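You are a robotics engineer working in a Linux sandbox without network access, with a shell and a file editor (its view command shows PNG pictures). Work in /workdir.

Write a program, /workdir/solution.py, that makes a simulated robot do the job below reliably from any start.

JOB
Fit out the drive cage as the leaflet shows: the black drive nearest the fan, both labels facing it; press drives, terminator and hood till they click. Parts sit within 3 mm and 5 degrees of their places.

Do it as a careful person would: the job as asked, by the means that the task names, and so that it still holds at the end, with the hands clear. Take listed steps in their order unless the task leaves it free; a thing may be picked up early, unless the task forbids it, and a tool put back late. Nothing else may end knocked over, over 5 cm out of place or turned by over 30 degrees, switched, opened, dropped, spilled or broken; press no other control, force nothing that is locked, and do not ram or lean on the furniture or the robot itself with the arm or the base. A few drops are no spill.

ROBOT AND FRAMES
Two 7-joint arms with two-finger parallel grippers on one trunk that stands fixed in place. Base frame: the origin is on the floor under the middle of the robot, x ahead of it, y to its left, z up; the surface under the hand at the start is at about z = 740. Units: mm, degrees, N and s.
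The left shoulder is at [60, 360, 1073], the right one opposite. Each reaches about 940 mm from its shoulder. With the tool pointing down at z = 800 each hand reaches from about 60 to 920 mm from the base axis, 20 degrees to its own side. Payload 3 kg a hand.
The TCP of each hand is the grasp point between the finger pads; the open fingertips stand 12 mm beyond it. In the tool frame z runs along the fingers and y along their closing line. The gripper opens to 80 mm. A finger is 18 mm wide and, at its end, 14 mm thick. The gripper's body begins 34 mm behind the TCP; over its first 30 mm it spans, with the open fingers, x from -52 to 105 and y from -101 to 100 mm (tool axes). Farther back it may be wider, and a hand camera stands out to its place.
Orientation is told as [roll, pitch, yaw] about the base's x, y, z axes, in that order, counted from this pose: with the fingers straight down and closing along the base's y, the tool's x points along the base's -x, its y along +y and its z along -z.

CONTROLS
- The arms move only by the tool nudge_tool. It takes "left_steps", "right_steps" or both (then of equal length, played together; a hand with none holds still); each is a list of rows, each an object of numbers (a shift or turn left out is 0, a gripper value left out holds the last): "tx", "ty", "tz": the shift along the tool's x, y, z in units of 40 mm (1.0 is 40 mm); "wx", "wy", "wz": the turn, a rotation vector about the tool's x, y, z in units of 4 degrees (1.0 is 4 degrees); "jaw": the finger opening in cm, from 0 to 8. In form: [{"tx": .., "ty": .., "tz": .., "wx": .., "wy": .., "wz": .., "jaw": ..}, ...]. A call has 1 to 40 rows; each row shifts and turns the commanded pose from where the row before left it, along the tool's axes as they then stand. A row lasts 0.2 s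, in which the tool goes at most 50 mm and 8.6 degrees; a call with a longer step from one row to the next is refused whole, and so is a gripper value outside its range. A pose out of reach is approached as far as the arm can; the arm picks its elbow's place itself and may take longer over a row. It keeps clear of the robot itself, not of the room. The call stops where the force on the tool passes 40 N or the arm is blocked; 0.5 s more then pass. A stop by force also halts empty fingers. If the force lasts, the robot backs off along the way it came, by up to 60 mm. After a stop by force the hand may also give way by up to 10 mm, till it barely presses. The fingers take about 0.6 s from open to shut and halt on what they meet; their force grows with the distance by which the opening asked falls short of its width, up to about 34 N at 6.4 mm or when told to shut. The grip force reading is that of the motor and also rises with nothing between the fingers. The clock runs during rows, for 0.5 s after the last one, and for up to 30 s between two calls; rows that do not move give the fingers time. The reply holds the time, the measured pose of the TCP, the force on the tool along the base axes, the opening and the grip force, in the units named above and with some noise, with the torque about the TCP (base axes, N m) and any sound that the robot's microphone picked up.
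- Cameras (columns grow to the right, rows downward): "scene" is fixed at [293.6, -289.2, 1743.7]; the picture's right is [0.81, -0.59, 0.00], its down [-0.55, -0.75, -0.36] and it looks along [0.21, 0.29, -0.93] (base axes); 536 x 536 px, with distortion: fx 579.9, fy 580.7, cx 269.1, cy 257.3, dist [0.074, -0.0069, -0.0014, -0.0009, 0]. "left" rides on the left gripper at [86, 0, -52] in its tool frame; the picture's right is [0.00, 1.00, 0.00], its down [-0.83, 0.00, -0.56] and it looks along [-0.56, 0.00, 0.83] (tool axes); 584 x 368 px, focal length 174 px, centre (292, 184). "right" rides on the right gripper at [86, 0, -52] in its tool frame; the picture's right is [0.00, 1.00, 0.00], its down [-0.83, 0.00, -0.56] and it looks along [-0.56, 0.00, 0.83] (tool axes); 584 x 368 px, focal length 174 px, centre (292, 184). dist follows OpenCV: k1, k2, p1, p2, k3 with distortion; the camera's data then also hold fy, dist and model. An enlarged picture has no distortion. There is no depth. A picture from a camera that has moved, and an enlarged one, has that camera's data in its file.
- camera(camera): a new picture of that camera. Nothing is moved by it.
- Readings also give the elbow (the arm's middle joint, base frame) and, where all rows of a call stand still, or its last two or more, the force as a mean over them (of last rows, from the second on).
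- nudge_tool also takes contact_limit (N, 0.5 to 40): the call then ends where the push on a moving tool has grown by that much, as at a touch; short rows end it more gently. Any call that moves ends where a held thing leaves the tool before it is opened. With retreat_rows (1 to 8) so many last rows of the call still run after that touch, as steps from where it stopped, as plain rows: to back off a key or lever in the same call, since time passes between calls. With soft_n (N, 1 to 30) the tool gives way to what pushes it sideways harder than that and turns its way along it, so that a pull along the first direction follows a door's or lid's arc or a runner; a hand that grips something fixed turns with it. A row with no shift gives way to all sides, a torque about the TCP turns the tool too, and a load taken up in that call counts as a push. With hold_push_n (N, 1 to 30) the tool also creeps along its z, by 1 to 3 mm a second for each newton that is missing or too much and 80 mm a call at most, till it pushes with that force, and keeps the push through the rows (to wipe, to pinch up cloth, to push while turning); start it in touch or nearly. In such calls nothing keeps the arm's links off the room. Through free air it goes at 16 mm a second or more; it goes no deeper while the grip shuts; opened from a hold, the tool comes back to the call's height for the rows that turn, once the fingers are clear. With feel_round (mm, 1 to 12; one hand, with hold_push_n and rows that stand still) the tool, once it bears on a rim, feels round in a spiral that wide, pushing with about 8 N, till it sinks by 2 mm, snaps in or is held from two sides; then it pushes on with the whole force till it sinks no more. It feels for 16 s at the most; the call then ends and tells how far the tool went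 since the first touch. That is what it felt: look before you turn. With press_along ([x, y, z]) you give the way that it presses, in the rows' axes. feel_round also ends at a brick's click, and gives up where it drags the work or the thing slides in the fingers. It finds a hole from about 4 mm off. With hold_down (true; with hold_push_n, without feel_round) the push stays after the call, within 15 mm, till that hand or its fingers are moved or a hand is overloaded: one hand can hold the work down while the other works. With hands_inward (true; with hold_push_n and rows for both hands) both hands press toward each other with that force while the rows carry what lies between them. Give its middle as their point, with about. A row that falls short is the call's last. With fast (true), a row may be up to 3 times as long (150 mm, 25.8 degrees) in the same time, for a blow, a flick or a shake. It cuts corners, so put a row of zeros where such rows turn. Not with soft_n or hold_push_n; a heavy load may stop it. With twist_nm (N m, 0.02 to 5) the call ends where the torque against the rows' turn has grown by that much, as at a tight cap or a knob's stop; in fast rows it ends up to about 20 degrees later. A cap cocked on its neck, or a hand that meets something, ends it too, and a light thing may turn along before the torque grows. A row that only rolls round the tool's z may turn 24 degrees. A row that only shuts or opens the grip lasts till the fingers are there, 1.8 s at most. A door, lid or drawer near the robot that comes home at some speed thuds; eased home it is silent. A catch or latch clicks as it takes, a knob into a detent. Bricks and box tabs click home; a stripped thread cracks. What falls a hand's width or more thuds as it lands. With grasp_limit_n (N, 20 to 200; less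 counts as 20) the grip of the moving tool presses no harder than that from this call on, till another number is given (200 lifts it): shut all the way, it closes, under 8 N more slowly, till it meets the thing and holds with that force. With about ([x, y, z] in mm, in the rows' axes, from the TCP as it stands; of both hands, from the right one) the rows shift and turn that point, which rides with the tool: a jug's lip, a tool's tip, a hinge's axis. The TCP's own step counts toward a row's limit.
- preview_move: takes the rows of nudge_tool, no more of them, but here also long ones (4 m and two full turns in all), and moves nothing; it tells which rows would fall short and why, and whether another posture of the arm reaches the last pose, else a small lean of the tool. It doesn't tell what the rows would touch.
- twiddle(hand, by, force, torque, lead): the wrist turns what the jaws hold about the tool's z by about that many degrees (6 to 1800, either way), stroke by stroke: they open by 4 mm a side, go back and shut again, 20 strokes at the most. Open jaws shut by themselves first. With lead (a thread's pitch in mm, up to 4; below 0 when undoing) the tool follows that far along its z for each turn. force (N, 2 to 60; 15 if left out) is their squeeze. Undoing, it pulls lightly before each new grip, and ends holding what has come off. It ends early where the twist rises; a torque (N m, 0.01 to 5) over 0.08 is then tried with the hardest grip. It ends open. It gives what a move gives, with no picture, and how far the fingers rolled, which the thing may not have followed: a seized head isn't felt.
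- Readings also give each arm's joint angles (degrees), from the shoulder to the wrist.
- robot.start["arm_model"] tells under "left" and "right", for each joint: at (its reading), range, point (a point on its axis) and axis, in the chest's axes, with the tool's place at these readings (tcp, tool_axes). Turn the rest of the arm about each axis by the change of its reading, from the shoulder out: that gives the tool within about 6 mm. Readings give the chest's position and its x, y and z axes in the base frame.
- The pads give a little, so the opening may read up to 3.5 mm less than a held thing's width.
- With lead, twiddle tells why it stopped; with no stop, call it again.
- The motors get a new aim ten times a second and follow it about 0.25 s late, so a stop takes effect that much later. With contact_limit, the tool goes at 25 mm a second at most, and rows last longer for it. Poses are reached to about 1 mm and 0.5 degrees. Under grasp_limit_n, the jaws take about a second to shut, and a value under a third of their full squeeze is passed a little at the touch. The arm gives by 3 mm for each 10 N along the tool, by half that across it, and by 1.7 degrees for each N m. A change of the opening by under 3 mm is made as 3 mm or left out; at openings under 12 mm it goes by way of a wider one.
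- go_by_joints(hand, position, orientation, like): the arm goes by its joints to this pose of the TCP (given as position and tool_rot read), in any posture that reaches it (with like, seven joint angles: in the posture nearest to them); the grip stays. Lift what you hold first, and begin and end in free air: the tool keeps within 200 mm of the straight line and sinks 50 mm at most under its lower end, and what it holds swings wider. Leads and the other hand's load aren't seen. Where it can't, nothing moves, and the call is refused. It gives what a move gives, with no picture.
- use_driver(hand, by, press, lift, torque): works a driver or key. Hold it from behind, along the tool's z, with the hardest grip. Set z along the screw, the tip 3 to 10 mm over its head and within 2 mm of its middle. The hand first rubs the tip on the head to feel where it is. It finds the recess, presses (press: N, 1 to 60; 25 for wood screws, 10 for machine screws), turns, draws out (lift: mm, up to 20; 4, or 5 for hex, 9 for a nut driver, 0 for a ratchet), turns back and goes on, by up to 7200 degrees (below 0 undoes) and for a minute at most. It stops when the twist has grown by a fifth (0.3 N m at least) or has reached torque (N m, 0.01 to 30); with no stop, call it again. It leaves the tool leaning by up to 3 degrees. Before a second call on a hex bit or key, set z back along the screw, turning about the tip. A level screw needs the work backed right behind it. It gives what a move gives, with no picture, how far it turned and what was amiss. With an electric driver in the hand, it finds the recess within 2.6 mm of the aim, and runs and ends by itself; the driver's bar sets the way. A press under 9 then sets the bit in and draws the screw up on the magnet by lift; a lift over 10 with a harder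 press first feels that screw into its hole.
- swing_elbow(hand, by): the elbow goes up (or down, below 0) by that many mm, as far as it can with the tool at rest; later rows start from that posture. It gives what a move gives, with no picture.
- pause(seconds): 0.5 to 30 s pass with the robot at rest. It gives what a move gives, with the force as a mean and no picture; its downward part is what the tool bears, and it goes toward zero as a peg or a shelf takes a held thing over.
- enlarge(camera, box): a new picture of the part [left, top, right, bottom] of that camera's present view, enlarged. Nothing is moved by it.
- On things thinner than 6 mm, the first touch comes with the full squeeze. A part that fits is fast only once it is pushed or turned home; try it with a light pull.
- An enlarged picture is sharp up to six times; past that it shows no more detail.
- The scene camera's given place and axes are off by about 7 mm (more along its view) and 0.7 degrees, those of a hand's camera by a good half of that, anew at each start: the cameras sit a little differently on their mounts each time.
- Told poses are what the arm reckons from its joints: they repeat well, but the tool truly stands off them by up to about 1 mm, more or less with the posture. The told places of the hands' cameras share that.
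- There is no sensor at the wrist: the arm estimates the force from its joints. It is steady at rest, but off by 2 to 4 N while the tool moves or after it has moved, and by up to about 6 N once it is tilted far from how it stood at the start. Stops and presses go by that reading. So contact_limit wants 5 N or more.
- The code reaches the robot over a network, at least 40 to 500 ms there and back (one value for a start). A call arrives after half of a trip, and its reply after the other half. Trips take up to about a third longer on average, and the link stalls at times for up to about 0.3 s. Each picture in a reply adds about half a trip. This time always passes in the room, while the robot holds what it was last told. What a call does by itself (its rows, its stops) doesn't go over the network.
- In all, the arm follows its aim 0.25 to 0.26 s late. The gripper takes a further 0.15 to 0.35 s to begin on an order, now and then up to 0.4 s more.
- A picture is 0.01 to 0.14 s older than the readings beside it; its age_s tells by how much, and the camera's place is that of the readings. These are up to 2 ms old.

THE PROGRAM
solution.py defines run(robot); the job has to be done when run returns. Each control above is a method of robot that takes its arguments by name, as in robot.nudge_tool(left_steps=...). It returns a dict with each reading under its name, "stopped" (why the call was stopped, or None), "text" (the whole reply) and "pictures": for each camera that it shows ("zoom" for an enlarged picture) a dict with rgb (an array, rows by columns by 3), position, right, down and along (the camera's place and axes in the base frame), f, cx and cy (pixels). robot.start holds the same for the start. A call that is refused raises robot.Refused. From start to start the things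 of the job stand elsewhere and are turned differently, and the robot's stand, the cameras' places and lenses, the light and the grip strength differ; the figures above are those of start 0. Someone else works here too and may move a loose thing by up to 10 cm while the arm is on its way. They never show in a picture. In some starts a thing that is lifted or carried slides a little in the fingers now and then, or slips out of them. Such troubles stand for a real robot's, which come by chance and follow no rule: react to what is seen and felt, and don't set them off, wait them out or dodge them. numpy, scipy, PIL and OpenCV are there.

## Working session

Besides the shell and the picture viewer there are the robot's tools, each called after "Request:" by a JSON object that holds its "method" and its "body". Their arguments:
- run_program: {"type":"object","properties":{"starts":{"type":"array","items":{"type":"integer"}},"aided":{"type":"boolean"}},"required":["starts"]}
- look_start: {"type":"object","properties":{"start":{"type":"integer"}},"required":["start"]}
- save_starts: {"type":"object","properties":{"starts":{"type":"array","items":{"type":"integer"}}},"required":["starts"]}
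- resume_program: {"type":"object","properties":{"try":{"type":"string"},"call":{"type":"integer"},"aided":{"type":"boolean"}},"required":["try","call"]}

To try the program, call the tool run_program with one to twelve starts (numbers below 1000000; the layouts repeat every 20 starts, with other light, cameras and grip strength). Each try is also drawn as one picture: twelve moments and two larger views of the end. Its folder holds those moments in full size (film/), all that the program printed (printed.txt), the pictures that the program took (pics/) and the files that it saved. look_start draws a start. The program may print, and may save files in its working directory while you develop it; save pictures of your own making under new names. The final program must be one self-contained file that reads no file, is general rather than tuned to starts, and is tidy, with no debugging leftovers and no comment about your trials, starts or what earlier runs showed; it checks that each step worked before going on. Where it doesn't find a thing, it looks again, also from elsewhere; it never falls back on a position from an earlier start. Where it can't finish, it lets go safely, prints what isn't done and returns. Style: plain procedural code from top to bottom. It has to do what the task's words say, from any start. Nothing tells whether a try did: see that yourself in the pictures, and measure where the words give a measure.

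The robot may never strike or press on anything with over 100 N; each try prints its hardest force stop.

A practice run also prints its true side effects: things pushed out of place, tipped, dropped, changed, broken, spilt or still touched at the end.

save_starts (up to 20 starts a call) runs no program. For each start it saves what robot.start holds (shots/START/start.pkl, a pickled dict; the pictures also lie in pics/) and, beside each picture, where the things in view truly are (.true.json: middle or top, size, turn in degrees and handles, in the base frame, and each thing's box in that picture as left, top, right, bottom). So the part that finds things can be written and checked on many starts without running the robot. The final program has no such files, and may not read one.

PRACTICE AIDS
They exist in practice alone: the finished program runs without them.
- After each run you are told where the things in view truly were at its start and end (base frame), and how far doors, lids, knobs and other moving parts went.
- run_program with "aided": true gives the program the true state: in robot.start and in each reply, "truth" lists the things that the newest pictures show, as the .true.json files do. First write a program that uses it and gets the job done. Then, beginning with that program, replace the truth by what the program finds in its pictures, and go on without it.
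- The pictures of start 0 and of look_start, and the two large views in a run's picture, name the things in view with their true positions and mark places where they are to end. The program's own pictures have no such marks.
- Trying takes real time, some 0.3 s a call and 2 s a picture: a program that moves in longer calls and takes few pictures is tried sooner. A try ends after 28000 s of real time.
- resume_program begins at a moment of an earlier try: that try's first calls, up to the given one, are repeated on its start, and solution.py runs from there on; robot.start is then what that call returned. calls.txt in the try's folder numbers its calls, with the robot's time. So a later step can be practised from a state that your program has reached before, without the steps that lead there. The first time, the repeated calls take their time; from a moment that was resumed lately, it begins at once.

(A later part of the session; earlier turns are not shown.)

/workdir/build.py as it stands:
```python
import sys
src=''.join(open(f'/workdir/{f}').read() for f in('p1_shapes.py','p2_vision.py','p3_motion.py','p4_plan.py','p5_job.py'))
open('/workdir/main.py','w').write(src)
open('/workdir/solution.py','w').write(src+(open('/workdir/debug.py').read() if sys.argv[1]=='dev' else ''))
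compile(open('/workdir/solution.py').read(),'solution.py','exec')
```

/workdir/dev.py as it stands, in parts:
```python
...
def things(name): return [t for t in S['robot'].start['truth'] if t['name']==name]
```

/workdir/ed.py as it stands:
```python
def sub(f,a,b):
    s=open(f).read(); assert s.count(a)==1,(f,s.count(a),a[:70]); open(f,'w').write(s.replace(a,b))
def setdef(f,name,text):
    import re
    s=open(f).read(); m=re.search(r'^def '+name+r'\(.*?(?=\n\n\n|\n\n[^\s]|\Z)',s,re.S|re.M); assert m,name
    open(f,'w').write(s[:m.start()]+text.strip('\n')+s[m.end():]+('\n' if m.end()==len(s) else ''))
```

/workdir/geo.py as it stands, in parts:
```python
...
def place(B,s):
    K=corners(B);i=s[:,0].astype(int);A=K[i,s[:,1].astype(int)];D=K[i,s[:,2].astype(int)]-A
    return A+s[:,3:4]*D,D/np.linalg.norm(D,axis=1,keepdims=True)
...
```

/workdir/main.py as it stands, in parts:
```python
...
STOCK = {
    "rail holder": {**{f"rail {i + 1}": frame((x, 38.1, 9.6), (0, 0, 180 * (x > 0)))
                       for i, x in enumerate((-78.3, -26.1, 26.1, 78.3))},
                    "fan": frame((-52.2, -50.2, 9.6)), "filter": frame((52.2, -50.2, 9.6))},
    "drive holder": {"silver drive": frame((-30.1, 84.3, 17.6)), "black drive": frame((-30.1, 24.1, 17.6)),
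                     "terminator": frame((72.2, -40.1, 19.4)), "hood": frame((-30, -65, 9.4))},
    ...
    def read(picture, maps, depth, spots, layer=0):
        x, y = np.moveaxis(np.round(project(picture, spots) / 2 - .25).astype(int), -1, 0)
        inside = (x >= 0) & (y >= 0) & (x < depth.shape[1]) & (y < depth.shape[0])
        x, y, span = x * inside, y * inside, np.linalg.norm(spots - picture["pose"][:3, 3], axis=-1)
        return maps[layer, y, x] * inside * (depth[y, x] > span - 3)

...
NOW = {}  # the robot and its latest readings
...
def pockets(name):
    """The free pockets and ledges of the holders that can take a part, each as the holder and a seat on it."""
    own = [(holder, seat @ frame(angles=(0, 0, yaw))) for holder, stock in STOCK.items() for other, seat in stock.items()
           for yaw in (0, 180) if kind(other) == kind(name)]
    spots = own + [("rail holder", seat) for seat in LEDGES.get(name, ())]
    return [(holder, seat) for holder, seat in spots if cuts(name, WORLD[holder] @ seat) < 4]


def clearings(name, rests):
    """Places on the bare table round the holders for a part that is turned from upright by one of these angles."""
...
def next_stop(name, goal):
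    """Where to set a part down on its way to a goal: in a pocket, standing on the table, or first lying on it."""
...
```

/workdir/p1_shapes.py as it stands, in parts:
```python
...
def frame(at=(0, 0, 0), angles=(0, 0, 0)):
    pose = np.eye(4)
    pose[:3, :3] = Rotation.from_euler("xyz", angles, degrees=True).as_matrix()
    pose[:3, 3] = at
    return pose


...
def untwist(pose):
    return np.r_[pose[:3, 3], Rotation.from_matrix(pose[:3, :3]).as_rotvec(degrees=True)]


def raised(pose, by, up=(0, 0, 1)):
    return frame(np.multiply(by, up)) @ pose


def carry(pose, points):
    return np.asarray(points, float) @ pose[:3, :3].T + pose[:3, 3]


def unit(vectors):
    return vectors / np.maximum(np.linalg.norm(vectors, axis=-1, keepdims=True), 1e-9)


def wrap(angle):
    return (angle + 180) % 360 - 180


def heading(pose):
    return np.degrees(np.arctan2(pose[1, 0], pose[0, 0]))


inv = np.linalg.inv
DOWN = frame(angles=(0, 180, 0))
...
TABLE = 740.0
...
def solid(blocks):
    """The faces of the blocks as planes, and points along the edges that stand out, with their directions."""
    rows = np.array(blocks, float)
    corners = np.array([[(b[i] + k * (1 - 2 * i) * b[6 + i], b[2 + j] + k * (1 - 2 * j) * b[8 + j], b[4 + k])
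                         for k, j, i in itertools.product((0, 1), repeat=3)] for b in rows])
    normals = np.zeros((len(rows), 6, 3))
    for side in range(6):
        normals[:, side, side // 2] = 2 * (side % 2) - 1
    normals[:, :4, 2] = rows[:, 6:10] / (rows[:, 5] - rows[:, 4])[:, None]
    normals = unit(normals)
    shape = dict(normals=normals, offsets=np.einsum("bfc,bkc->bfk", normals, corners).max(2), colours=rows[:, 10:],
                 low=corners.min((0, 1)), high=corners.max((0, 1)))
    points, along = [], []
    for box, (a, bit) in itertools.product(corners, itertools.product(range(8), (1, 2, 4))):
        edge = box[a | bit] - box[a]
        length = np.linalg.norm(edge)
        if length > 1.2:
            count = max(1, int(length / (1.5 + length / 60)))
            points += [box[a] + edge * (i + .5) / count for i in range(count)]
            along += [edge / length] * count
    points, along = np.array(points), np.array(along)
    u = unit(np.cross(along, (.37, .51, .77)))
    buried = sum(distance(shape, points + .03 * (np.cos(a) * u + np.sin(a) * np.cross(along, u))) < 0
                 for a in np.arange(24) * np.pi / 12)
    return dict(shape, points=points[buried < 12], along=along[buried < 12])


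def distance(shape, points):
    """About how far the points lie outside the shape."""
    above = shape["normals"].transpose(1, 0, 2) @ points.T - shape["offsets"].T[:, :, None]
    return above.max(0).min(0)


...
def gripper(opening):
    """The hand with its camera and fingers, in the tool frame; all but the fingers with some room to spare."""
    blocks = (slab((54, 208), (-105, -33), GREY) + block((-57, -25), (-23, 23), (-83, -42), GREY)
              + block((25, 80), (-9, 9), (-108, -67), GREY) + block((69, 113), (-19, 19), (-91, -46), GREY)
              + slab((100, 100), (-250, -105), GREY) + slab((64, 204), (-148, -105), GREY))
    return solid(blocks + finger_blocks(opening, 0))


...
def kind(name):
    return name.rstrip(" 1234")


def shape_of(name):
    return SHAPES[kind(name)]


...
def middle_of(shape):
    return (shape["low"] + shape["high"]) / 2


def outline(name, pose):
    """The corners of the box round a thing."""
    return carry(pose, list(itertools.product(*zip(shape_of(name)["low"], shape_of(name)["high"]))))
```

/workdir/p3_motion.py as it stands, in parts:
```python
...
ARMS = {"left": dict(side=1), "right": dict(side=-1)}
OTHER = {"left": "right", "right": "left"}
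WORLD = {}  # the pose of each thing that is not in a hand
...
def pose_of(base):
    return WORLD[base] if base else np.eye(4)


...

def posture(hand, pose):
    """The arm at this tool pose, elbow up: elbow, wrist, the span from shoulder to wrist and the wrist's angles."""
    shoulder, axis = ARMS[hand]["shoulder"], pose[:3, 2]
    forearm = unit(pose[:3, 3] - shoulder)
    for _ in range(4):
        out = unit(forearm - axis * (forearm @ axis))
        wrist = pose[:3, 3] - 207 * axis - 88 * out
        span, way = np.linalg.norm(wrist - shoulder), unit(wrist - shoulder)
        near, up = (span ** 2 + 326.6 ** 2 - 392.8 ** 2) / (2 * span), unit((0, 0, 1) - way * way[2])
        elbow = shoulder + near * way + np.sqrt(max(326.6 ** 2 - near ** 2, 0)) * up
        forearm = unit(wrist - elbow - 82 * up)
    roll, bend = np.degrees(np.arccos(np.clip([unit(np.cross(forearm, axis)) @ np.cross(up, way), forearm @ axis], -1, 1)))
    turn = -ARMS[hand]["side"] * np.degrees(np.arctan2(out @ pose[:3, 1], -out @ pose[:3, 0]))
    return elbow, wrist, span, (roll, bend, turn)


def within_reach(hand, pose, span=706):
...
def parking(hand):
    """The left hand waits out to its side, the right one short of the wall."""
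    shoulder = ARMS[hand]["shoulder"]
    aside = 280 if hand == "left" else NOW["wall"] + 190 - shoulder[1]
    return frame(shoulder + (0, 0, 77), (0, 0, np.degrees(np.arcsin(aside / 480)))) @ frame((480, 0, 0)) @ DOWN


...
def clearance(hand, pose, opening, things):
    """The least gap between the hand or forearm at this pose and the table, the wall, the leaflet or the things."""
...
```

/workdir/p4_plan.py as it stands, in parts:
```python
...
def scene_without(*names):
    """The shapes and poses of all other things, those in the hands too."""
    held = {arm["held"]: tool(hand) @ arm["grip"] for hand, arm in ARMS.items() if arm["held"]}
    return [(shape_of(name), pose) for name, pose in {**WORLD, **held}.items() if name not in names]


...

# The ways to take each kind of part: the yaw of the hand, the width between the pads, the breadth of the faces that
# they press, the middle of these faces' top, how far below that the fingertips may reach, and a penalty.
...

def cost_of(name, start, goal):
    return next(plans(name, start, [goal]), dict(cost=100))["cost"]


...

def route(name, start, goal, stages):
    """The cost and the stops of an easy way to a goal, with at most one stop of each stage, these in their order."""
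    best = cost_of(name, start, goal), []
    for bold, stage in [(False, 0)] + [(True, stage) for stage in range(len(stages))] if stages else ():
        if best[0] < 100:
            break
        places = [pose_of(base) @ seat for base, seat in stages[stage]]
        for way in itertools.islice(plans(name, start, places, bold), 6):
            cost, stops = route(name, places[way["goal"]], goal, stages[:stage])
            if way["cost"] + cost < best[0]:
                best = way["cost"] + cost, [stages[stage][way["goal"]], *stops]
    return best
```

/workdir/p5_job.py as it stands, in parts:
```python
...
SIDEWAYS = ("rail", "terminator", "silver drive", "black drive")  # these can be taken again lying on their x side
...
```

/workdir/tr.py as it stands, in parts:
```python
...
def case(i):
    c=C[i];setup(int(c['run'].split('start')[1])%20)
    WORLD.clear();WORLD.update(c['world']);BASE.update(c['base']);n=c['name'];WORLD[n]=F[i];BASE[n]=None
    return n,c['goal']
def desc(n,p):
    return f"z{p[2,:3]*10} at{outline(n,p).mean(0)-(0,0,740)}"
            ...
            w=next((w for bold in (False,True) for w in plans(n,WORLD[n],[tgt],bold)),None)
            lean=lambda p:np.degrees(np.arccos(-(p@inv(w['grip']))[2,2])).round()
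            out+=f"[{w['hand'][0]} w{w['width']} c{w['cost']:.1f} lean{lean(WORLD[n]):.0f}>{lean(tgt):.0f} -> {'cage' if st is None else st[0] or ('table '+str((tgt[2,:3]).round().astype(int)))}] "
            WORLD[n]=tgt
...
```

View /workdir/v/m.png

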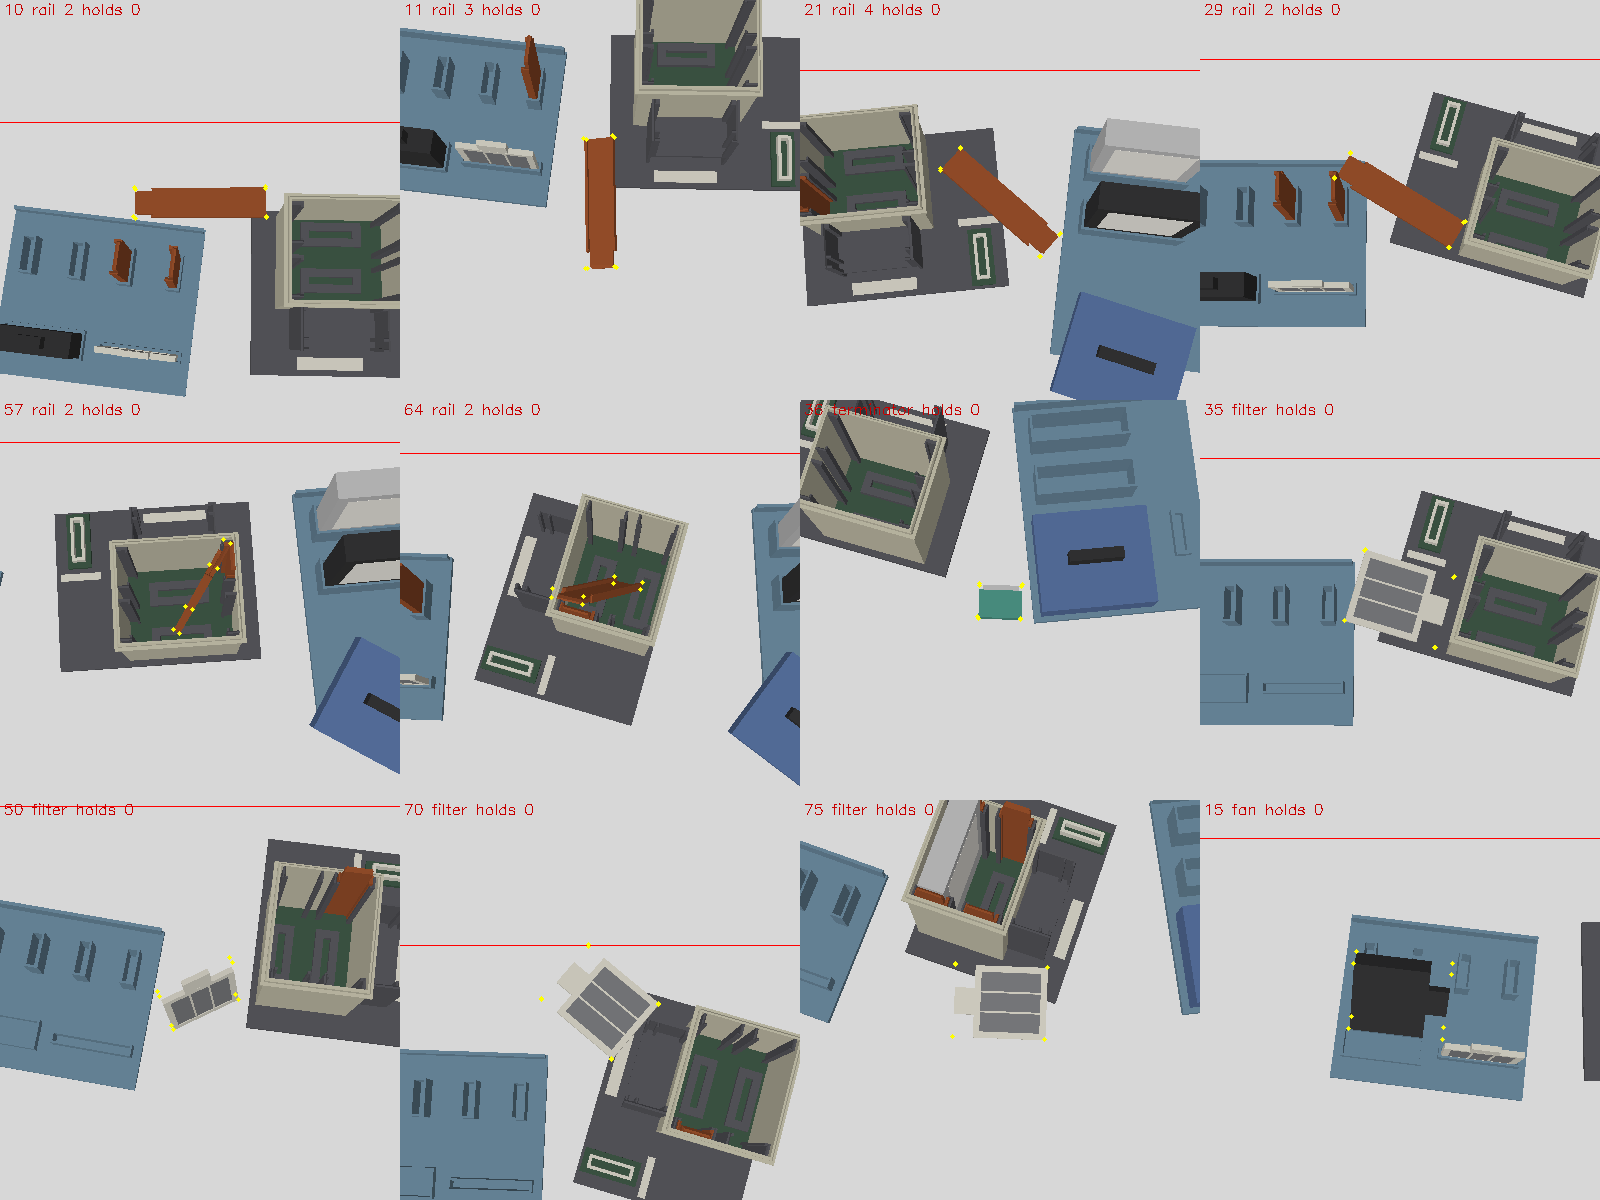

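```bash
cd /workdir && mkdir -p bak_c6a && cp p?_*.py hooks.py debug.py bak_c6a/ && python3 - <<'E'
from ed import *
# ---- p1
sub('p1_shapes.py','''def wrap(angle):''','''def dot(first, second):
    return (first * second).sum(-1, keepdims=True)


def wrap(angle):''')
sub('p1_shapes.py','np.arctan2(pose[1, 0], pose[0, 0])','np.arctan2(pose[..., 1, 0], pose[..., 0, 0])')
setdef('p1_shapes.py','carry','''def carry(pose, points):
    points = np.asarray(points, float)
    return points @ pose[..., :3, :3].swapaxes(-1, -2) + (pose[:, None, :3, 3] if pose.ndim > 2 else pose[:3, 3])
''')
sub('p1_shapes.py','''                 low=corners.min((0, 1)), high=corners.max((0, 1)))''','''                 lows=corners.min(1), highs=corners.max(1), low=corners.min((0, 1)), high=corners.max((0, 1)))''')
# ---- p3
setdef('p3_motion.py','posture','''def posture(hand, pose):
    """The arm at this tool pose, elbow up: elbow, wrist, the span from shoulder to wrist and the wrist's angles."""
    shoulder, (x, y, axis, tcp) = ARMS[hand]["shoulder"], np.moveaxis(pose[..., :3, :], -1, 0)
    forearm = unit(tcp - shoulder)
    for _ in range(4):
        out = unit(forearm - axis * dot(forearm, axis))
        wrist = tcp - 207 * axis - 88 * out
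        way = unit(wrist - shoulder)
        span, up = dot(wrist - shoulder, way), unit((0, 0, 1) - way * way[..., 2:])
        near = (span ** 2 + 326.6 ** 2 - 392.8 ** 2) / (2 * span)
        elbow = shoulder + near * way + np.sqrt(np.maximum(326.6 ** 2 - near ** 2, 0)) * up
        forearm = unit(wrist - elbow - 82 * up)
    roll, bend = np.arccos(np.clip([dot(unit(np.cross(forearm, axis)), np.cross(up, way)), dot(forearm, axis)], -1, 1))
    turn = -ARMS[hand]["side"] * np.arctan2(dot(out, y), -dot(out, x))
    return elbow, wrist, span[..., 0], np.degrees([roll, bend, turn])[..., 0]
''')
setdef('p3_motion.py','aloft','''def ceiling():
    """A height a little above all things."""
    return max([outline(name, place)[:, 2].max() for name, place in WORLD.items()] + [TABLE + 165]) + 22


def aloft(pose, load=None):
    """The pose, raised so that the hand and its load (name and grip) pass over all things."""
    points = gripper(80)["points"] if load is None else np.r_[gripper(80)["points"], outline(*load)]
    return raised(pose, max(ceiling() - carry(pose, points)[:, 2].min(), 0))
''')
s=open('p4_plan.py').read()
s=s[:s.index('# The ways to take each kind of part')]+'''# The usual ways to take each kind of part: the middle of its top, how far below that the fingertips may reach,
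# and for each way the yaw of the hand, the width between the pads and a penalty.
HANDLES = {
    "rail": ((-2, 0, 146), 17, ((90, 4, 0), (0, 26.8, 2))),
    "silver drive": ((0, 0, 147), 18, ((0, 26, 0),)),
    "black drive": ((0, 0, 147), 18, ((0, 26, 0),)),
    "fan": ((0, 0, 102), 19, ((90, 29.4, 0),)),
    "filter": ((0, 0, 102), 19, ((90, 29.6, 0),)),
    "terminator": ((0, 0, 30), 22, ((0, 47.4, 0), (90, 16, 0))),
    "hood": ((0, 0, 54), 17, ((0, 11.7, 0), (90, 56.7, 1))),
}
LEDGES = {"fan": [frame((55, y, 9.6)) for y in (-13, -75)],  # where the rail holder can keep a part for the other hand
          "terminator": [frame((x, -50.3, 33.4), (0, 0, yaw)) for x in (52, 66) for yaw in (90, -90)]}
PLAY = 12  # how much wider than a part the fingers stand beside it
PAD = np.array(list(itertools.product(np.linspace(-6.5, 6.5, 4), [0], np.linspace(-3.5, 9.5, 4))))

# A hold is a way to take a part: the tool's pose on the part as the fingers shut, and once the part has turned to
# lie flat between the pads; the opening before and the width after; and a penalty.
HOLD = np.dtype([("before", float, (4, 4)), ("after", float, (4, 4)), ("opening", int), ("width", float),
                 ("penalty", float)])


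def usual_holds(name):
    top, depth, ways = HANDLES[kind(name)]
    holds = []
    for (yaw, width, penalty), flip, pitch in itertools.product(ways, (0, 180), range(-40, 16, 5)):
        lean = np.radians(abs(pitch))
        pose = frame(np.add(top, (0, 0, 12 * np.cos(lean) + 9 * np.sin(lean) - depth)), (0, pitch, yaw + flip)) @ DOWN
        holds.append((pose, pose, round(width + PLAY), width, penalty + (max(pitch, 0) / 14) ** 2))
    return np.array(holds, HOLD)


def faces_between(shape, axes, points):
    """Where lines through the points, along one of the shape's axes, first and last meet it within the jaws' reach."""
    points, reach = points[:, :, None], 33 * axes[:, None, None]
    met = ((points + reach > shape["lows"]) & (points - reach < shape["highs"])).all(3)
    return (np.where(met, (axes @ shape["lows"].T)[:, None], 1e3).min(2),
            np.where(met, (axes @ shape["highs"].T)[:, None], -1e3).max(2))


def chance_holds(name, place, rng, count=20000):
    """Holds for a part that has fallen, drawn by lot: from any side, on any two opposite faces, square or askew."""
    shape, holds = shape_of(name), np.zeros(count, HOLD)
    closing = np.r_[np.eye(3), -np.eye(3)][rng.integers(6, size=count)]
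    along = unit(np.cross(closing, rng.normal(size=(count, 3))))
    at = rng.uniform(shape["low"] - 12, shape["high"] + 12, (count, 3))
    skew = rng.uniform(-1, 1, (count, 3)) * (20, 0, 32) * (rng.random((count, 3)) < .5)
    holds["after"] = np.eye(4)
    holds["after"][:, :3] = np.stack([np.cross(closing, along), closing, along, at], 2)
    first, last = faces_between(shape, np.abs(closing), carry(holds["after"], PAD))
    width, middle = last.max(1) - first.min(1), (last.max(1) + first.min(1)) / 2
    holds["after"][:, :3, 3] += np.abs(closing) * (middle[:, None] - at)
    holds["before"] = holds["after"]
    holds["before"][:, :3, :3] = holds["after"][:, :3, :3] @ Rotation.from_rotvec(skew, degrees=True).as_matrix()
    holds["width"], holds["opening"] = width, 2 * np.round((width + PLAY + .6 * np.linalg.norm(skew, axis=1)) / 2)
    holds["penalty"] = 2 + ((skew / 12) ** 2).sum(1) + np.linalg.norm(at - middle_of(shape), axis=1) / 50
    holds = holds[(width > 2.5) & (holds["opening"] <= 80) & np.isfinite(leaning(place @ holds["before"]))]
    aside = (holds["before"] - holds["after"])[:, None, :3, 1] * holds["width"][:, None, None] / 2
    ends = [faces_between(shape, np.abs(holds["after"][:, :3, 1]), carry(holds["before"], PAD) + side * aside)
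            for side in (-1, 1)]
    touch = np.min([(last - first > holds["width"][:, None] - 1).sum(1) for first, last in ends], 0)
    holds["penalty"] += 6 / np.sqrt(np.maximum(touch, 1))
    return roomy(name, place, holds[touch > 0])


def roomy(name, place, holds):
    """A quick sieve: the holds at which neither the fingertips nor the palm plainly run into something."""
    scene = scene_without(name) + [(shape_of(name), place)]
    corners = np.array([(x, y, 13) for x in (-10, 10) for y in (-15, -.01, .01, 15)])
    tips = carry(place @ holds["before"], corners + holds["opening"][:, None, None] * np.sign(corners) * (0, .5, 0))
    free = tips[..., 2].min(1) > TABLE
    for shape, pose in scene:
        if distance(shape, carry(inv(pose) @ place, [middle_of(shape_of(name))])) < 250:
            local = carry(inv(place @ holds["before"][free]) @ pose, shape["points"][::1 + len(shape["points"]) // 400])
            palm = ((np.abs(local[..., :2]) < (28, 105)).all(2) & (local[..., 2] < -32)).any(1)
            free[free] = ~palm & (distance(shape, carry(inv(pose), tips[free].reshape(-1, 3))).reshape(-1, 8).min(1) > 0)
    return holds[free]


def leaning(poses):
    lean = np.degrees(np.arccos(np.clip(-poses[:, 2, 2], -1, 1)))
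    return np.where(lean < 66, lean / 30 + (lean / 35) ** 2, np.inf)


def strain(hand, poses):
    """How awkward each pose is for the arm; infinite where the arm cannot take it."""
    side, (_, wrist, span, (roll, bend, turn)) = ARMS[hand]["side"], posture(hand, poses)
    x, y, _ = (poses[:, :3, 3] - ARMS[hand]["shoulder"]).T
    upright = wrap(45 + side * (heading(poses @ DOWN) - np.degrees(np.arctan2(y, x))))
    spare = 164 - np.maximum(abs(upright), abs(upright + wrap(turn + 45 - upright)))
    apart = np.minimum(side * poses[:, 1, 3], side * wrist[:, 1]) - side * parking(OTHER[hand])[1, 3]
    able = (300 < span) & (span < 706) & (spare > 14) & (apart > 260) & (roll < 95) & (bend > 8)
    excess = np.maximum([(span - 660) / 30, (45 - spare) / 20, (roll - bend) / 25], 0)
    return np.where(able, (excess ** 2).sum(0), np.inf)


def effort(hand, name, place, tools):
    """How awkward it is to hold a part at a place, and above it, with the tool at each of these poses on it."""
    high = raised(place, ceiling() - outline(name, place)[:, 2].min())
    return leaning(place @ tools) + np.maximum(strain(hand, place @ tools), strain(hand, high @ tools))


def way_out(place, on_part):
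    """The direction in which the fingers leave a part: along it if it about stands, else as steeply as they can."""
    closing = (place @ on_part)[:3, 1]
    return place[:3, 2] * np.sign(place[2, 2]) if abs(place[2, 2]) > .75 else unit((0, 0, 1) - closing * closing[2])


def is_free(hand, name, place, on_part, opening):
    """Whether the open hand has room round a part at this place, and on its way there."""
    return all(clearance(hand, raised(place @ on_part, by, way_out(place, on_part)), opening, WORLD | {name: place}) > 1.2
               for by in (0, 10, 25))


def plans(name, start, goals, fallen=False):
    """For each goal to which one hand can bring a part, the easiest way to do so; the easiest goals come first."""
    rng = np.random.default_rng(0)
    holds = np.concatenate([usual_holds(name)] + [chance_holds(name, start, rng) for _ in range(12 * fallen)])[:2500]
    costs = np.array([[effort(hand, name, goal, holds["after"]) for goal in goals] for hand in ARMS])
    costs += [[effort(hand, name, start, holds["before"]) + holds["penalty"]] for hand in ARMS]
    for _ in range(600):
        side, goal, index = np.unravel_index(costs.argmin(), costs.shape)
        hand, hold = list(ARMS)[side], holds[index]
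        if costs.min() == np.inf:
            return
        if not is_free(hand, name, start, hold["before"], hold["opening"]):
            costs[side, :, index] = np.inf
        elif not is_free(hand, name, goals[goal], hold["after"], round(hold["width"] + PLAY)):
            costs[side, goal, index] = np.inf
        else:
            yield dict(zip(HOLD.names, hold), hand=hand, goal=goal, cost=costs.min())
            costs[:, goal] = np.inf


'''+s[s.index('def cost_of'):]
open('p4_plan.py','w').write(s)
setdef('p4_plan.py','route','''def route(name, start, goal, stages):
    """The cost and the stops of an easy way to a goal, with at most one stop of each stage, these in their order."""
    best = cost_of(name, start, goal), []
    for fallen, stage in [(False, 0)] + [(True, stage) for stage in range(len(stages))] if stages else ():
        places = [pose_of(base) @ seat for base, seat in stages[stage]]
        if best[0] < 100 or not places:
            continue
        for way in itertools.islice(plans(name, start, places, fallen), 6):
            cost, stops = route(name, places[way["goal"]], goal, stages[:stage])
            if way["cost"] + cost < best[0]:
                best = way["cost"] + cost, [stages[stage][way["goal"]], *stops]
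                if fallen:
                    break
    return best
''')
sub('tr.py',"lean=lambda p:np.degrees(np.arccos(-(p@inv(w['grip']))[2,2])).round()","lean=lambda p:np.degrees(np.arccos(-(p@w['after'])[2,2])).round()")
sub('tr.py',"w{w['width']} c","w{w['width']:.0f} sk{untwist(inv(w['after'])@w['before'])[3::2]} c")
E
python3 build.py dev;  (OMP_NUM_THREADS=1 python3 tp4.py "range(10)" > o1.txt 2>&1 & OMP_NUM_THREADS=1 python3 tp4.py "range(10,20)" > o2.txt 2>&1; wait; cat o1.txt o2.txt)
```

```text
 0 l 0.0 l 0.0 l 0.0 r 0.0 r 1.1 r 1.2 r 0.4 r 0.0 via[('r', [52.0, -50.0])] 0.3 r 0.0  1 s
 1 l 0.0 l 1.0 l 1.6 r 2.3 r 0.5 r 0.0 l 0.0 l 0.0 r 0.0 r 0.0  0 s
 2 l 0.4 l 1.6 r 2.6 r 1.4 r 1.1 r 0.0 l 0.1 l 0.0 r 0.0 r 0.0  0 s
 3 l 0.3 l 0.0 l 0.0 l 0.8 r 1.7 r 2.8 l 1.7 l 2.8 via[('r', [66.0, -50.0])] 5.2 r 0.0  1 s
 4 l 0.0 l 0.5 r 0.0 r 0.0 r 0.0 r 0.0 l 0.0 l 0.0 r 0.0 r 0.0  0 s
 5 l 2.6 l 3.7 r 4.6 r 2.7 r 1.6 r 0.0 r 3.6 r 0.4 r 1.8 r 0.0  0 s
 6 l 0.0 l 0.0 l 0.0 l 0.0 r 0.0 r 0.0 l 0.9 r 0.0 r 0.0 r 0.0  0 s
 7 l 0.0 l 0.0 l 0.0 l 0.0 r 0.0 r 0.0 l 0.0 l 0.0 r 0.0 r 0.0  0 s
 8 l 0.0 l 0.0 l 1.1 r 0.4 r 0.0 r 0.0 l 0.0 l 0.0 r 0.0 r 0.0  0 s
 9 l 0.5 l 1.0 l 0.0 l 0.0 r 0.0 r 0.0 l 0.0 l 0.0 r 0.0 r 0.0  0 s
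10 l 0.0 l 0.0 l 0.0 l 0.0 r 1.5 r 0.4 l 0.0 l 0.0 r 0.0 r 0.2  1 s
11 l 0.7 l 0.0 l 0.0 r 0.0 r 0.0 r 0.0 r 0.5 r 0.0 r 0.1 r 0.0  0 s
12 l 0.7 l 1.8 r 5.0 r 2.7 r 0.1 r 0.1 via[('r', [55.0, -75.0])] 0.3 r 1.9 r 0.9 r 0.0  1 s
13 l 0.0 l 0.0 l 0.0 l 0.0 r 2.0 r 2.2 l 0.0 l 0.0 via[('r', [66.0, -50.0])] 1.0 r 0.0  1 s
14 l 0.2 l 0.0 r 0.5 r 0.0 r 0.0 r 0.0 l 0.0 l 0.0 r 0.0 r 0.0  0 s
15 l 0.0 l 0.0 l 0.0 l 0.0 r 0.0 r 0.0 l 0.0 r 1.0 r 0.0 r 0.0  0 s
16 l 0.0 l 0.0 l 0.0 l 0.0 r 0.5 r 0.5 l 0.0 l 0.0 r 1.4 r 0.0  0 s
17 l 0.0 l 0.0 l 0.0 l 0.0 r 0.0 r 0.0 l 0.0 l 0.0 r 0.0 r 0.0  0 s
18 l 1.2 l 0.5 l 0.0 r 0.0 r 0.0 r 0.0 l 0.0 l 0.0 r 0.0 r 0.0  0 s
19 l 0.1 l 1.0 r 3.8 r 1.3 r 1.3 r 1.3 via[('r', [55.0, -75.0])] 0.0 r 0.2 r 2.8 r 0.0  1 s
```

```bash
cd /workdir && (OMP_NUM_THREADS=1 timeout 570 python3 tr.py 0 > o1.txt 2>&1 & OMP_NUM_THREADS=1 timeout 570 python3 tr.py 1 > o2.txt 2>&1; wait; sort -n o1.txt o2.txt | grep -v "^[^[]*\[[^[]*\[[^[]*\[[^[]*\[[^[]*cage\]  [01] s" | sed 's/  */ /g')
```

```text
5 fan z[-3. 9. -2.] at[461. 265. 26.] cuts0: [r w30 sk[0. 0.] c6.1 lean17>5 -> table [0 1 0]] [r w30 sk[-0. -0.] c14.5 lean37>53 -> table [0 0 1]] [l w29 sk[ 0. -0.] c0.8 lean5>5 -> cage] 11 s
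9 rail 1 z[-3. 0. 10.] at[691. 23. 71.] cuts0: [l w4 sk[10. 0.] c6.5 lean18>10 -> rail holder] [l w4 sk[0. 0.] c0.0 lean0>0 -> cage] 6 s
10 rail 2 z[-10. 1. -1.] at[774. 84. 3.] cuts0: [l w33 sk[ 0. -14.] c8.9 lean3>5 -> table [-1 0 0]] [l w33 sk[0. 0.] c16.8 lean25>65 -> rail holder] [l w4 sk[-0. -0.] c1.0 lean10>10 -> cage] 14 s
11 rail 3 z[10. -3. 0.] at[569. 39. 8.] cuts0: XXX 9 s
15 fan z[-7. -8. 0.] at[673. 231. 43.] cuts0: [l w25 sk[-19. -0.] c15.2 lean66>39 -> rail holder] [l w29 sk[0. 0.] c0.0 lean0>0 -> cage] 3 s
19 rail 2 z[-9. 0. -4.] at[712. 270. 27.] cuts0: [l w33 sk[0. 5.] c14.4 lean56>57 -> rail holder] [l w4 sk[-0. -0.] c1.6 lean15>15 -> cage] 5 s
21 rail 4 z[-10. -0. -0.] at[ 707. -206. 9.] cuts0: XXX 7 s
23 black drive z[-2. 10. -2.] at[ 626. -235. 34.] cuts4: XXX 4 s
25 filter z[ -0. -10. 0.] at[515. -45. 3.] cuts0: [l w30 sk[0. 0.] c15.2 lean45>44 -> table [0 0 1]] [l w30 sk[0. 0.] c0.0 lean0>0 -> cage] 8 s
26 terminator z[-0. -0. 10.] at[ 627. -129. 27.] cuts0: [l w47 sk[-9. -0.] c10.3 lean38>39 -> table [0 0 1]] [l w47 sk[0. 0.] c0.0 lean0>0 -> rail holder] [r w47 sk[0. 0.] c0.0 lean0>0 -> cage] 10 s
28 rail 1 z[-3. 0. 10.] at[733. 81. 80.] cuts5: [l w4 sk[-12. -0.] c6.2 lean15>1 -> rail holder] [l w4 sk[0. 0.] c0.4 lean0>0 -> cage] 7 s
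29 rail 2 z[-10. -0. 1.] at[716. 147. 19.] cuts0: XXX 9 s
33 black drive z[0. 8. 6.] at[ 703. -137. 54.] cuts0: [r w26 sk[0. 0.] c4.8 lean56>5 -> drive holder] [r w26 sk[0. 0.] c0.8 lean5>5 -> cage] 0 s
34 fan z[ 0. -10. 0.] at[521. 167. 12.] cuts0: [l w30 sk[-4. -0.] c15.0 lean41>49 -> rail holder] [l w29 sk[-0. -0.] c1.1 lean10>10 -> cage] 2 s
35 filter z[ 0. 10. -2.] at[714. 134. 29.] cuts0: XXX 8 s
36 terminator z[10. -0. -0.] at[ 582. -114. 10.] cuts0: XXX 33 s
38 rail 2 z[-10. 0. -0.] at[ 560. -248. -1.] cuts29: XXX 7 s
41 black drive z[ 2. 10. -3.] at[ 835. -273. 58.] cuts0: XXX 4 s
42 fan z[ -2. -10. -2.] at[595. 217. 23.] cuts0: [l w30 sk[ 4. -1.] c18.4 lean45>56 -> table [0 0 1]] [l w29 sk[0. 0.] c0.0 lean0>0 -> rail holder] [r w29 sk[0. 0.] c0.0 lean0>0 -> cage] 4 s
49 fan z[ 0. -10. -1.] at[417. 323. 16.] cuts0: [r w30 sk[0. 0.] c18.1 lean54>43 -> table [0 0 1]] [l w29 sk[0. 0.] c0.0 lean0>0 -> cage] 4 s
50 filter z[ 0. -2. 10.] at[534. 88. 49.] cuts0: [l w6 sk[0. 0.] c4.8 lean13>2 -> rail holder] [r w30 sk[0. 0.] c0.0 lean0>0 -> cage] 6 s
52 hood z[ -0. -0. -10.] at[401. -43. 27.] cuts0: [l w3 sk[0. 0.] c11.6 lean33>57 -> table [0 1 0]] [l w58 sk[0. 0.] c17.2 lean45>45 -> table [0 0 1]] [l w12 sk[0. 0.] c0.0 lean0>0 -> cage] 27 s
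53 black drive z[-8. 0. -6.] at[ 666. -229. 95.] cuts0: [r w26 sk[0. 0.] c15.9 lean59>66 -> drive holder] [r w26 sk[0. 0.] c2.8 lean0>0 -> cage] 6 s
54 fan z[-0. -9. 3.] at[693. 219. 34.] cuts0: [l w30 sk[0. 0.] c10.4 lean13>58 -> rail holder] [l w29 sk[0. 0.] c0.0 lean0>0 -> cage] 2 s
56 hood z[ -0. -0. -10.] at[ 458. -131. 27.] cuts0: XXX 23 s
57 rail 2 z[1. 4. 9.] at[565. 5. 85.] cuts2: [l w4 sk[-10. -22.] c11.6 lean15>8 -> rail holder] [l w4 sk[0. 0.] c0.0 lean0>0 -> cage] 7 s
58 rail 4 z[ 0. -9. 4.] at[545. 224. 47.] cuts0: [l w4 sk[-1. 0.] c8.9 lean3>61 -> rail holder] [l w4 sk[0. 0.] c0.0 lean0>0 -> cage] 7 s
59 black drive z[-0. 10. 0.] at[ 594. -135. 62.] cuts0: XXX 4 s
63 hood z[-10. -0. 1.] at[530. -56. 111.] cuts0: [r w12 sk[-4. -4.] c12.7 lean48>36 -> drive holder] [r w57 sk[0. 0.] c1.0 lean0>0 -> cage] 6 s
64 rail 2 z[ 3. -3. 9.] at[583. -81. 84.] cuts0: [l w27 sk[9. 0.] c8.9 lean31>2 -> rail holder] [l w4 sk[0. 0.] c0.0 lean0>0 -> cage] 6 s
65 rail 3 z[-10. -0. -0.] at[547. 229. 13.] cuts0: [l w27 sk[ 1. -0.] c16.5 lean31>60 -> rail holder] [l w4 sk[-0. -0.] c2.0 lean10>10 -> cage] 4 s
66 rail 4 z[-10. 0. 0.] at[684. 143. 2.] cuts0: [l w33 sk[0. 0.] c5.5 lean2>2 -> table [-1 0 0]] [l w33 sk[0. 0.] c13.2 lean31>59 -> rail holder] [l w4 sk[0. 0.] c0.7 lean0>0 -> cage] 13 s
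67 silver drive z[2. 9. 2.] at[ 490. -208. 36.] cuts26: XXX 4 s
70 filter z[ -0. -10. -0.] at[692. 27. 11.] cuts0: XXX 8 s
71 terminator z[ 0. -0. 10.] at[ 524. -286. 30.] cuts38: [r w15 sk[0. 0.] c4.0 lean0>1 -> rail holder] [l w47 sk[0. 0.] c0.0 lean0>0 -> cage] 5 s
74 fan z[-0. 4. -9.] at[554. 4. 135.] cuts0: XXX 10 s
75 filter z[ 1. -10. -0.] at[456. 41. 8.] cuts0: XXX 8 s
```

```bash
cd /workdir && cat > d3.py <<'E'
from tr import *
import main
for i in eval(sys.argv[2]):
    n,g=case(i);rng=np.random.default_rng(0);p=WORLD[n]
    H=np.concatenate([chance_holds(n,p,rng) for _ in range(12)])
    e=np.array([effort(h,n,p,H['before']) for h in ARMS]);ok=np.flatnonzero(np.isfinite(e.min(0)))
    print(i,n,'sieved',len(H),'reach',len(ok),'z range',outline(n,p)[:,2].min().round(1)-740,outline(n,p)[:,2].max().round(1)-740)
    why={}
    for j in ok[:300]:
        h=H[j];hand=list(ARMS)[e[:,j].argmin()];pose=p@h['before']
        bad=[k for k,v in [('bounds',{})]+[(k,{k:v}) for k,v in WORLD.items()] if clearance(hand,pose,h['opening'],v)<1.2]
        k=bad[0] if bad else 'free' if is_free(hand,n,p,h['before'],h['opening']) else 'path';why[k]=why.get(k,0)+1
    print('  ',why)
E
python3 d3.py 0 "[11,21,29,36,70,75,56,74]"
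```

```text
11 rail 3 sieved 37 reach 28 z range -1.0 16.899999999999977
   {'cage': 3, 'free': 19, 'bounds': 1, 'rail 3': 5}
21 rail 4 sieved 22 reach 12 z range 3.3999999999999773 15.299999999999955
   {'black drive': 5, 'cage': 7}
29 rail 2 sieved 177 reach 154 z range 5.2000000000000455 32.10000000000002
   {'rail 3': 15, 'cage': 116, 'rail 4': 17, 'rail holder': 3, 'free': 3}
36 terminator sieved 1073 reach 901 z range 1.7999999999999545 17.799999999999955
   {'cage': 58, 'hood': 82, 'free': 109, 'terminator': 32, 'drive holder': 13, 'bounds': 6}
70 filter sieved 544 reach 377 z range 7.100000000000023 15.200000000000045
   {'bounds': 272, 'cage': 12, 'filter': 10, 'rail holder': 6}
75 filter sieved 69 reach 20 z range -1.0 16.200000000000045
   {'filter': 12, 'cage': 8}
56 hood sieved 6633 reach 3963 z range -0.2999999999999545 54.10000000000002
   {'free': 218, 'hood': 65, 'drive holder': 7, 'bounds': 6, 'terminator': 4}
74 fan sieved 2627 reach 2232 z range 83.0 188.0
   {'free': 236, 'rail 3': 19, 'rail 1': 20, 'silver drive': 5, 'cage': 19, 'fan': 1}
```

```bash
cd /workdir && python3 - <<'E'
from ed import *
sub('p4_plan.py','''        elif not is_free(hand, name, goals[goal], hold["after"], round(hold["width"] + PLAY)):''','''        elif not is_free(hand, name, places[goal], hold["after"], round(hold["width"] + PLAY)):''')
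sub('p4_plan.py','''    for _ in range(600):
        side, goal''','''    places = [raised(goal, 7 * (outline(name, goal)[:, 2].min() < TABLE + 1)) for goal in goals]  # fingers may land first
    for _ in range(600):
        side, goal''')
E
python3 build.py dev; cat > d4.py <<'E'
from tr import *
import main
_p=main.plans
def P(name,start,goals,fallen=False):
    t0=time.time();k=0
    for w in _p(name,start,goals,fallen):
        k+=1;print('   plan from',desc(name,start),round(heading(start)),len(goals),fallen,'->',desc(name,goals[w['goal']]),w['hand'],round(w['cost'],1));yield w
    if fallen or len(goals)>1: print('  end from',desc(name,start),round(heading(start)),len(goals),fallen,k,round(time.time()-t0))
main.plans=P
for i in eval(sys.argv[2]):
    n,g=case(i);print(i,n)
    try: print(next_stop(n,g) is not None)
    except Trouble as e: print(e)
E
python3 d4.py 0 "[36,56,11]"
```

```text
36 terminator
  end from z[10. -0. -0.] at[ 582. -114.   10.] 176 6 False 0 0
  end from z[10. -0. -0.] at[ 582. -114.   10.] 176 6 True 0 1
  end from z[10. -0. -0.] at[ 582. -114.   10.] 176 6 False 0 0
  end from z[10. -0. -0.] at[ 582. -114.   10.] 176 6 True 0 1
  end from z[10. -0. -0.] at[ 582. -114.   10.] 176 90 True 0 2
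   plan from z[10. -0. -0.] at[ 582. -114.   10.] 176 85 True -> z[10.  0.  0.] at[713. 466.   8.] left 4.4
  end from z[10.  0.  0.] at[713. 466.   8.] 31 6 False 0 0
  end from z[10.  0.  0.] at[713. 466.   8.] 31 6 True 0 1
  end from z[10.  0.  0.] at[713. 466.   8.] 31 90 True 0 3
   plan from z[10. -0. -0.] at[ 582. -114.   10.] 176 85 True -> z[10.  0.  0.] at[629. 513.   8.] left 4.4
  end from z[10.  0.  0.] at[629. 513.   8.] 59 6 False 0 0
  end from z[10.  0.  0.] at[629. 513.   8.] 59 6 True 0 1
  end from z[10.  0.  0.] at[629. 513.   8.] 59 90 True 0 3
   plan from z[10. -0. -0.] at[ 582. -114.   10.] 176 85 True -> z[10.  0.  0.] at[595. 108.   8.] left 4.4
  end from z[10.  0.  0.] at[595. 108.   8.] 69 6 False 0 0
  end from z[10.  0.  0.] at[595. 108.   8.] 69 6 True 0 1
  end from z[10.  0.  0.] at[595. 108.   8.] 69 90 True 0 2
   plan from z[10. -0. -0.] at[ 582. -114.   10.] 176 85 True -> z[10.  0.  0.] at[710. 462.   8.] left 4.4
  end from z[10.  0.  0.] at[710. 462.   8.] 165 6 False 0 0
  end from z[10.  0.  0.] at[710. 462.   8.] 165 6 True 0 1
   plan from z[10.  0.  0.] at[710. 462.   8.] 165 90 True -> z[ 0.  0. 10.] at[715. 546.  18.] left 18.4
   plan from z[ 0.  0. 10.] at[715. 546.  18.] -81 1 False -> z[-0. -0. 10.] at[619. 224.  46.] left 0.0
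True
56 hood
  end from z[ -0.  -0. -10.] at[ 458. -131.   27.] -20 2 False 0 0
  end from z[ -0.  -0. -10.] at[ 458. -131.   27.] -20 2 True 0 3
  end from z[ -0.  -0. -10.] at[ 458. -131.   27.] -20 2 False 0 0
  end from z[ -0.  -0. -10.] at[ 458. -131.   27.] -20 2 True 0 3
  end from z[ -0.  -0. -10.] at[ 458. -131.   27.] -20 38 True 0 3
   plan from z[ -0.  -0. -10.] at[ 458. -131.   27.] -20 66 True -> z[ 0. 10.  0.] at[ 611. -391.   53.] right 14.9
  end from z[ 0. 10.  0.] at[ 611. -391.   53.] -25 2 False 0 0
  end from z[ 0. 10.  0.] at[ 611. -391.   53.] -25 2 True 0 2
  end from z[ 0. 10.  0.] at[ 611. -391.   53.] -25 38 True 0 2
   plan from z[ -0.  -0. -10.] at[ 458. -131.   27.] -20 66 True -> z[ 0. 10.  0.] at[ 784. -372.   53.] right 19.2
  end from z[ 0. 10.  0.] at[ 784. -372.   53.] 24 2 False 0 0
  end from z[ 0. 10.  0.] at[ 784. -372.   53.] 24 2 True 0 2
  end from z[ 0. 10.  0.] at[ 784. -372.   53.] 24 38 True 0 3
  end from z[ -0.  -0. -10.] at[ 458. -131.   27.] -20 66 True 2 14
no arm can bring the hood to its place
11 rail 3
  end from z[10. -3.  0.] at[569.  39.   8.] 90 6 False 0 0
  end from z[10. -3.  0.] at[569.  39.   8.] 90 6 True 0 2
  end from z[10. -3.  0.] at[569.  39.   8.] 90 6 False 0 0
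  end from z[10. -3.  0.] at[569.  39.   8.] 90 6 True 0 2
  end from z[10. -3.  0.] at[569.  39.   8.] 90 101 True 0 2
   plan from z[10. -3.  0.] at[569.  39.   8.] 90 56 True -> z[10.  0.  0.] at[ 666. -543.    4.] right 8.2
  end from z[10.  0.  0.] at[ 666. -543.    4.] -62 6 False 0 0
  end from z[10.  0.  0.] at[ 666. -543.    4.] -62 6 True 0 2
  end from z[10.  0.  0.] at[ 666. -543.    4.] -62 101 True 0 3
   plan from z[10. -3.  0.] at[569.  39.   8.] 90 56 True -> z[10.  0.  0.] at[806. 454.   4.] left 8.2
  end from z[10.  0.  0.] at[806. 454.   4.] -15 6 False 0 0
   plan from z[10.  0.  0.] at[806. 454.   4.] -15 6 True -> z[ 0.  0. 10.] at[714. 266.  83.] left 14.4
   plan from z[ 0.  0. 10.] at[714. 266.  83.] 83 1 False -> z[ 0.  0. 10.] at[ 680. -108.   93.] left 1.6
True
```

```bash
cd /workdir && cat > d5.py <<'E'
from tr import *
i=int(sys.argv[2]);n,g=case(i)
B=clearings(n,[(0,90,0),(0,-90,0)] if kind(n) in SIDEWAYS else [(90,0,0),(-90,0,0)]);S=[p for _,p in clearings(n,[(0,0,0)])];K=[WORLD[b]@p for b,p in pockets(n)]
R=[]
for _,b in B[:60]:
    c=[next(plans(n,b,G,True),dict(cost=99))['cost'] for G in (K,S[:40])]
    R.append((round(np.degrees(np.arctan2(b[1,2],b[0,2]))),outline(n,b).mean(0)[:2],np.round(c,1)))
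for r in sorted(R,key=lambda r:r[0]): print(*r)
print(NOW['back'],[WORLD[h][:2,3] for h in STOCK])
E
(OMP_NUM_THREADS=1 timeout 570 python3 d5.py 0 36 > o1.txt 2>&1 & OMP_NUM_THREADS=1 timeout 570 python3 d5.py 0 11 > o2.txt 2>&1; wait; paste o1.txt o2.txt | sed 's/  */ /g')
```

```text
-179 [844. 381.] [99 99]	-163 [810. 365.] [14. 14.]
-163 [827. 462.] [99. 12.]	-158 [671. 381.] [16. 16.]
-161 [851. -78.] [99 99]	-143 [ 819. -542.] [99 99]
-158 [688. 478.] [99. 19.]	-134 [778. 386.] [15. 14.]
-149 [713. 466.] [99 99]	-121 [612. 416.] [18. 18.]
-136 [846. 367.] [99 99]	-99 [829. 91.] [99 99]
-134 [795. 483.] [99. 20.]	-97 [ 805. -521.] [99 99]
-121 [629. 513.] [99 99]	-95 [ 779. -535.] [99 99]
-120 [828. 377.] [99 99]	-87 [831. -83.] [99 99]
-116 [838. 388.] [99 99]	-86 [810. 413.] [99 99]
-111 [595. 108.] [99 99]	-81 [698. 449.] [13. 13.]
-108 [631. 497.] [99. 15.]	-80 [841. 305.] [99 99]
-97 [ 822. -423.] [99 99]	-72 [609. 435.] [13. 13.]
-86 [827. 510.] [99 99]	-66 [566. 460.] [13. 13.]
-84 [665. 457.] [99 99]	-51 [683. 468.] [13. 13.]
-81 [715. 546.] [15. 11.]	-49 [643. 449.] [13. 13.]
-81 [820. 210.] [99 99]	-40 [599. 445.] [13. 13.]
-80 [858. 402.] [99 99]	-30 [678. 460.] [13. 13.]
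-79 [ 854. -385.] [99 99]	-27 [670. 465.] [13. 13.]
-72 [626. 532.] [15. 11.]	-25 [ 659. -544.] [99 99]
-66 [583. 557.] [15. 11.]	-24 [697. 359.] [18. 18.]
-52 [831. 191.] [99 99]	-15 [693. 365.] [18. 17.]
-51 [700. 565.] [17. 12.]	-15 [678. 434.] [13. 13.]
-49 [659. 545.] [16. 12.]	4 [806. 360.] [99 99]
-40 [616. 542.] [15. 11.]	5 [825. 440.] [99 99]
-32 [850. 279.] [99 99]	8 [569. 436.] [13. 13.]
-30 [695. 557.] [99 99]	9 [635. 409.] [13. 13.]
-27 [687. 562.] [99. 22.]	16 [674. 380.] [13. 13.]
-25 [ 675. -446.] [14. 14.]	22 [735. 407.] [15. 15.]
-24 [714. 456.] [99. 21.]	23 [746. 384.] [15. 16.]
-15 [710. 462.] [99. 18.]	24 [ 832. -525.] [99 99]
-15 [695. 531.] [99. 20.]	27 [764. 453.] [15. 14.]
4 [822. 457.] [99 99]	40 [633. 413.] [13. 13.]
5 [842. 537.] [99 99]	52 [640. 439.] [13. 13.]
9 [652. 506.] [99. 12.]	54 [840. 149.] [99 99]
16 [691. 477.] [99. 12.]	54 [578. 387.] [13. 13.]
23 [763. 481.] [99 99]	60 [ 801. -552.] [99 99]
24 [ 848. -427.] [99 99]	60 [584. 443.] [13. 13.]
27 [781. 550.] [99 99]	62 [613. 444.] [13. 13.]
27 [820. 456.] [99 99]	73 [757. 461.] [14. 14.]
54 [857. 247.] [99 99]	74 [819. 167.] [99 99]
62 [630. 541.] [16. 11.]	77 [ 718. -544.] [99 99]
66 [576. 38.] [99 99]	89 [834. 397.] [99 99]
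77 [ 735. -446.] [11. 99.]	91 [838. -38.] [99 99]
89 [851. 494.] [99 99]	92 [755. 454.] [14. 14.]
91 [676. 483.] [15. 11.]	96 [789. 394.] [14. 14.]
96 [805. 491.] [99. 13.]	98 [ 722. -549.] [99 99]
98 [ 739. -451.] [12. 99.]	104 [844. 390.] [99 99]
104 [860. 487.] [99 99]	115 [840. 51.] [99 99]
111 [ 705. -411.] [19. 99.]	117 [ 836. -204.] [99 99]
116 [ 600. -453.] [16. 99.]	118 [ 666. -543.] [99 99]
117 [844. 245.] [99 99]	131 [614. 413.] [17. 17.]
131 [631. 510.] [99. 13.]	156 [ 597. -542.] [99. 21.]
141 [820. 387.] [99. 12.]	165 [806. 454.] [14. 14.]
156 [ 614. -444.] [23. 20.]	166 [838. 368.] [14. 14.]
165 [823. 551.] [99. 12.]	180 [684. 426.] [14. 14.]
166 [855. 465.] [99. 12.]	866.0 [array([667., 193.]), array([ 667., -336.])]
175 [861. 345.] [99 99]	
178 [836. 316.] [99 99]	
180 [701. 523.] [99. 12.]	
882.8724000783803 [array([670., 290.]), array([ 693., -239.])]	
```

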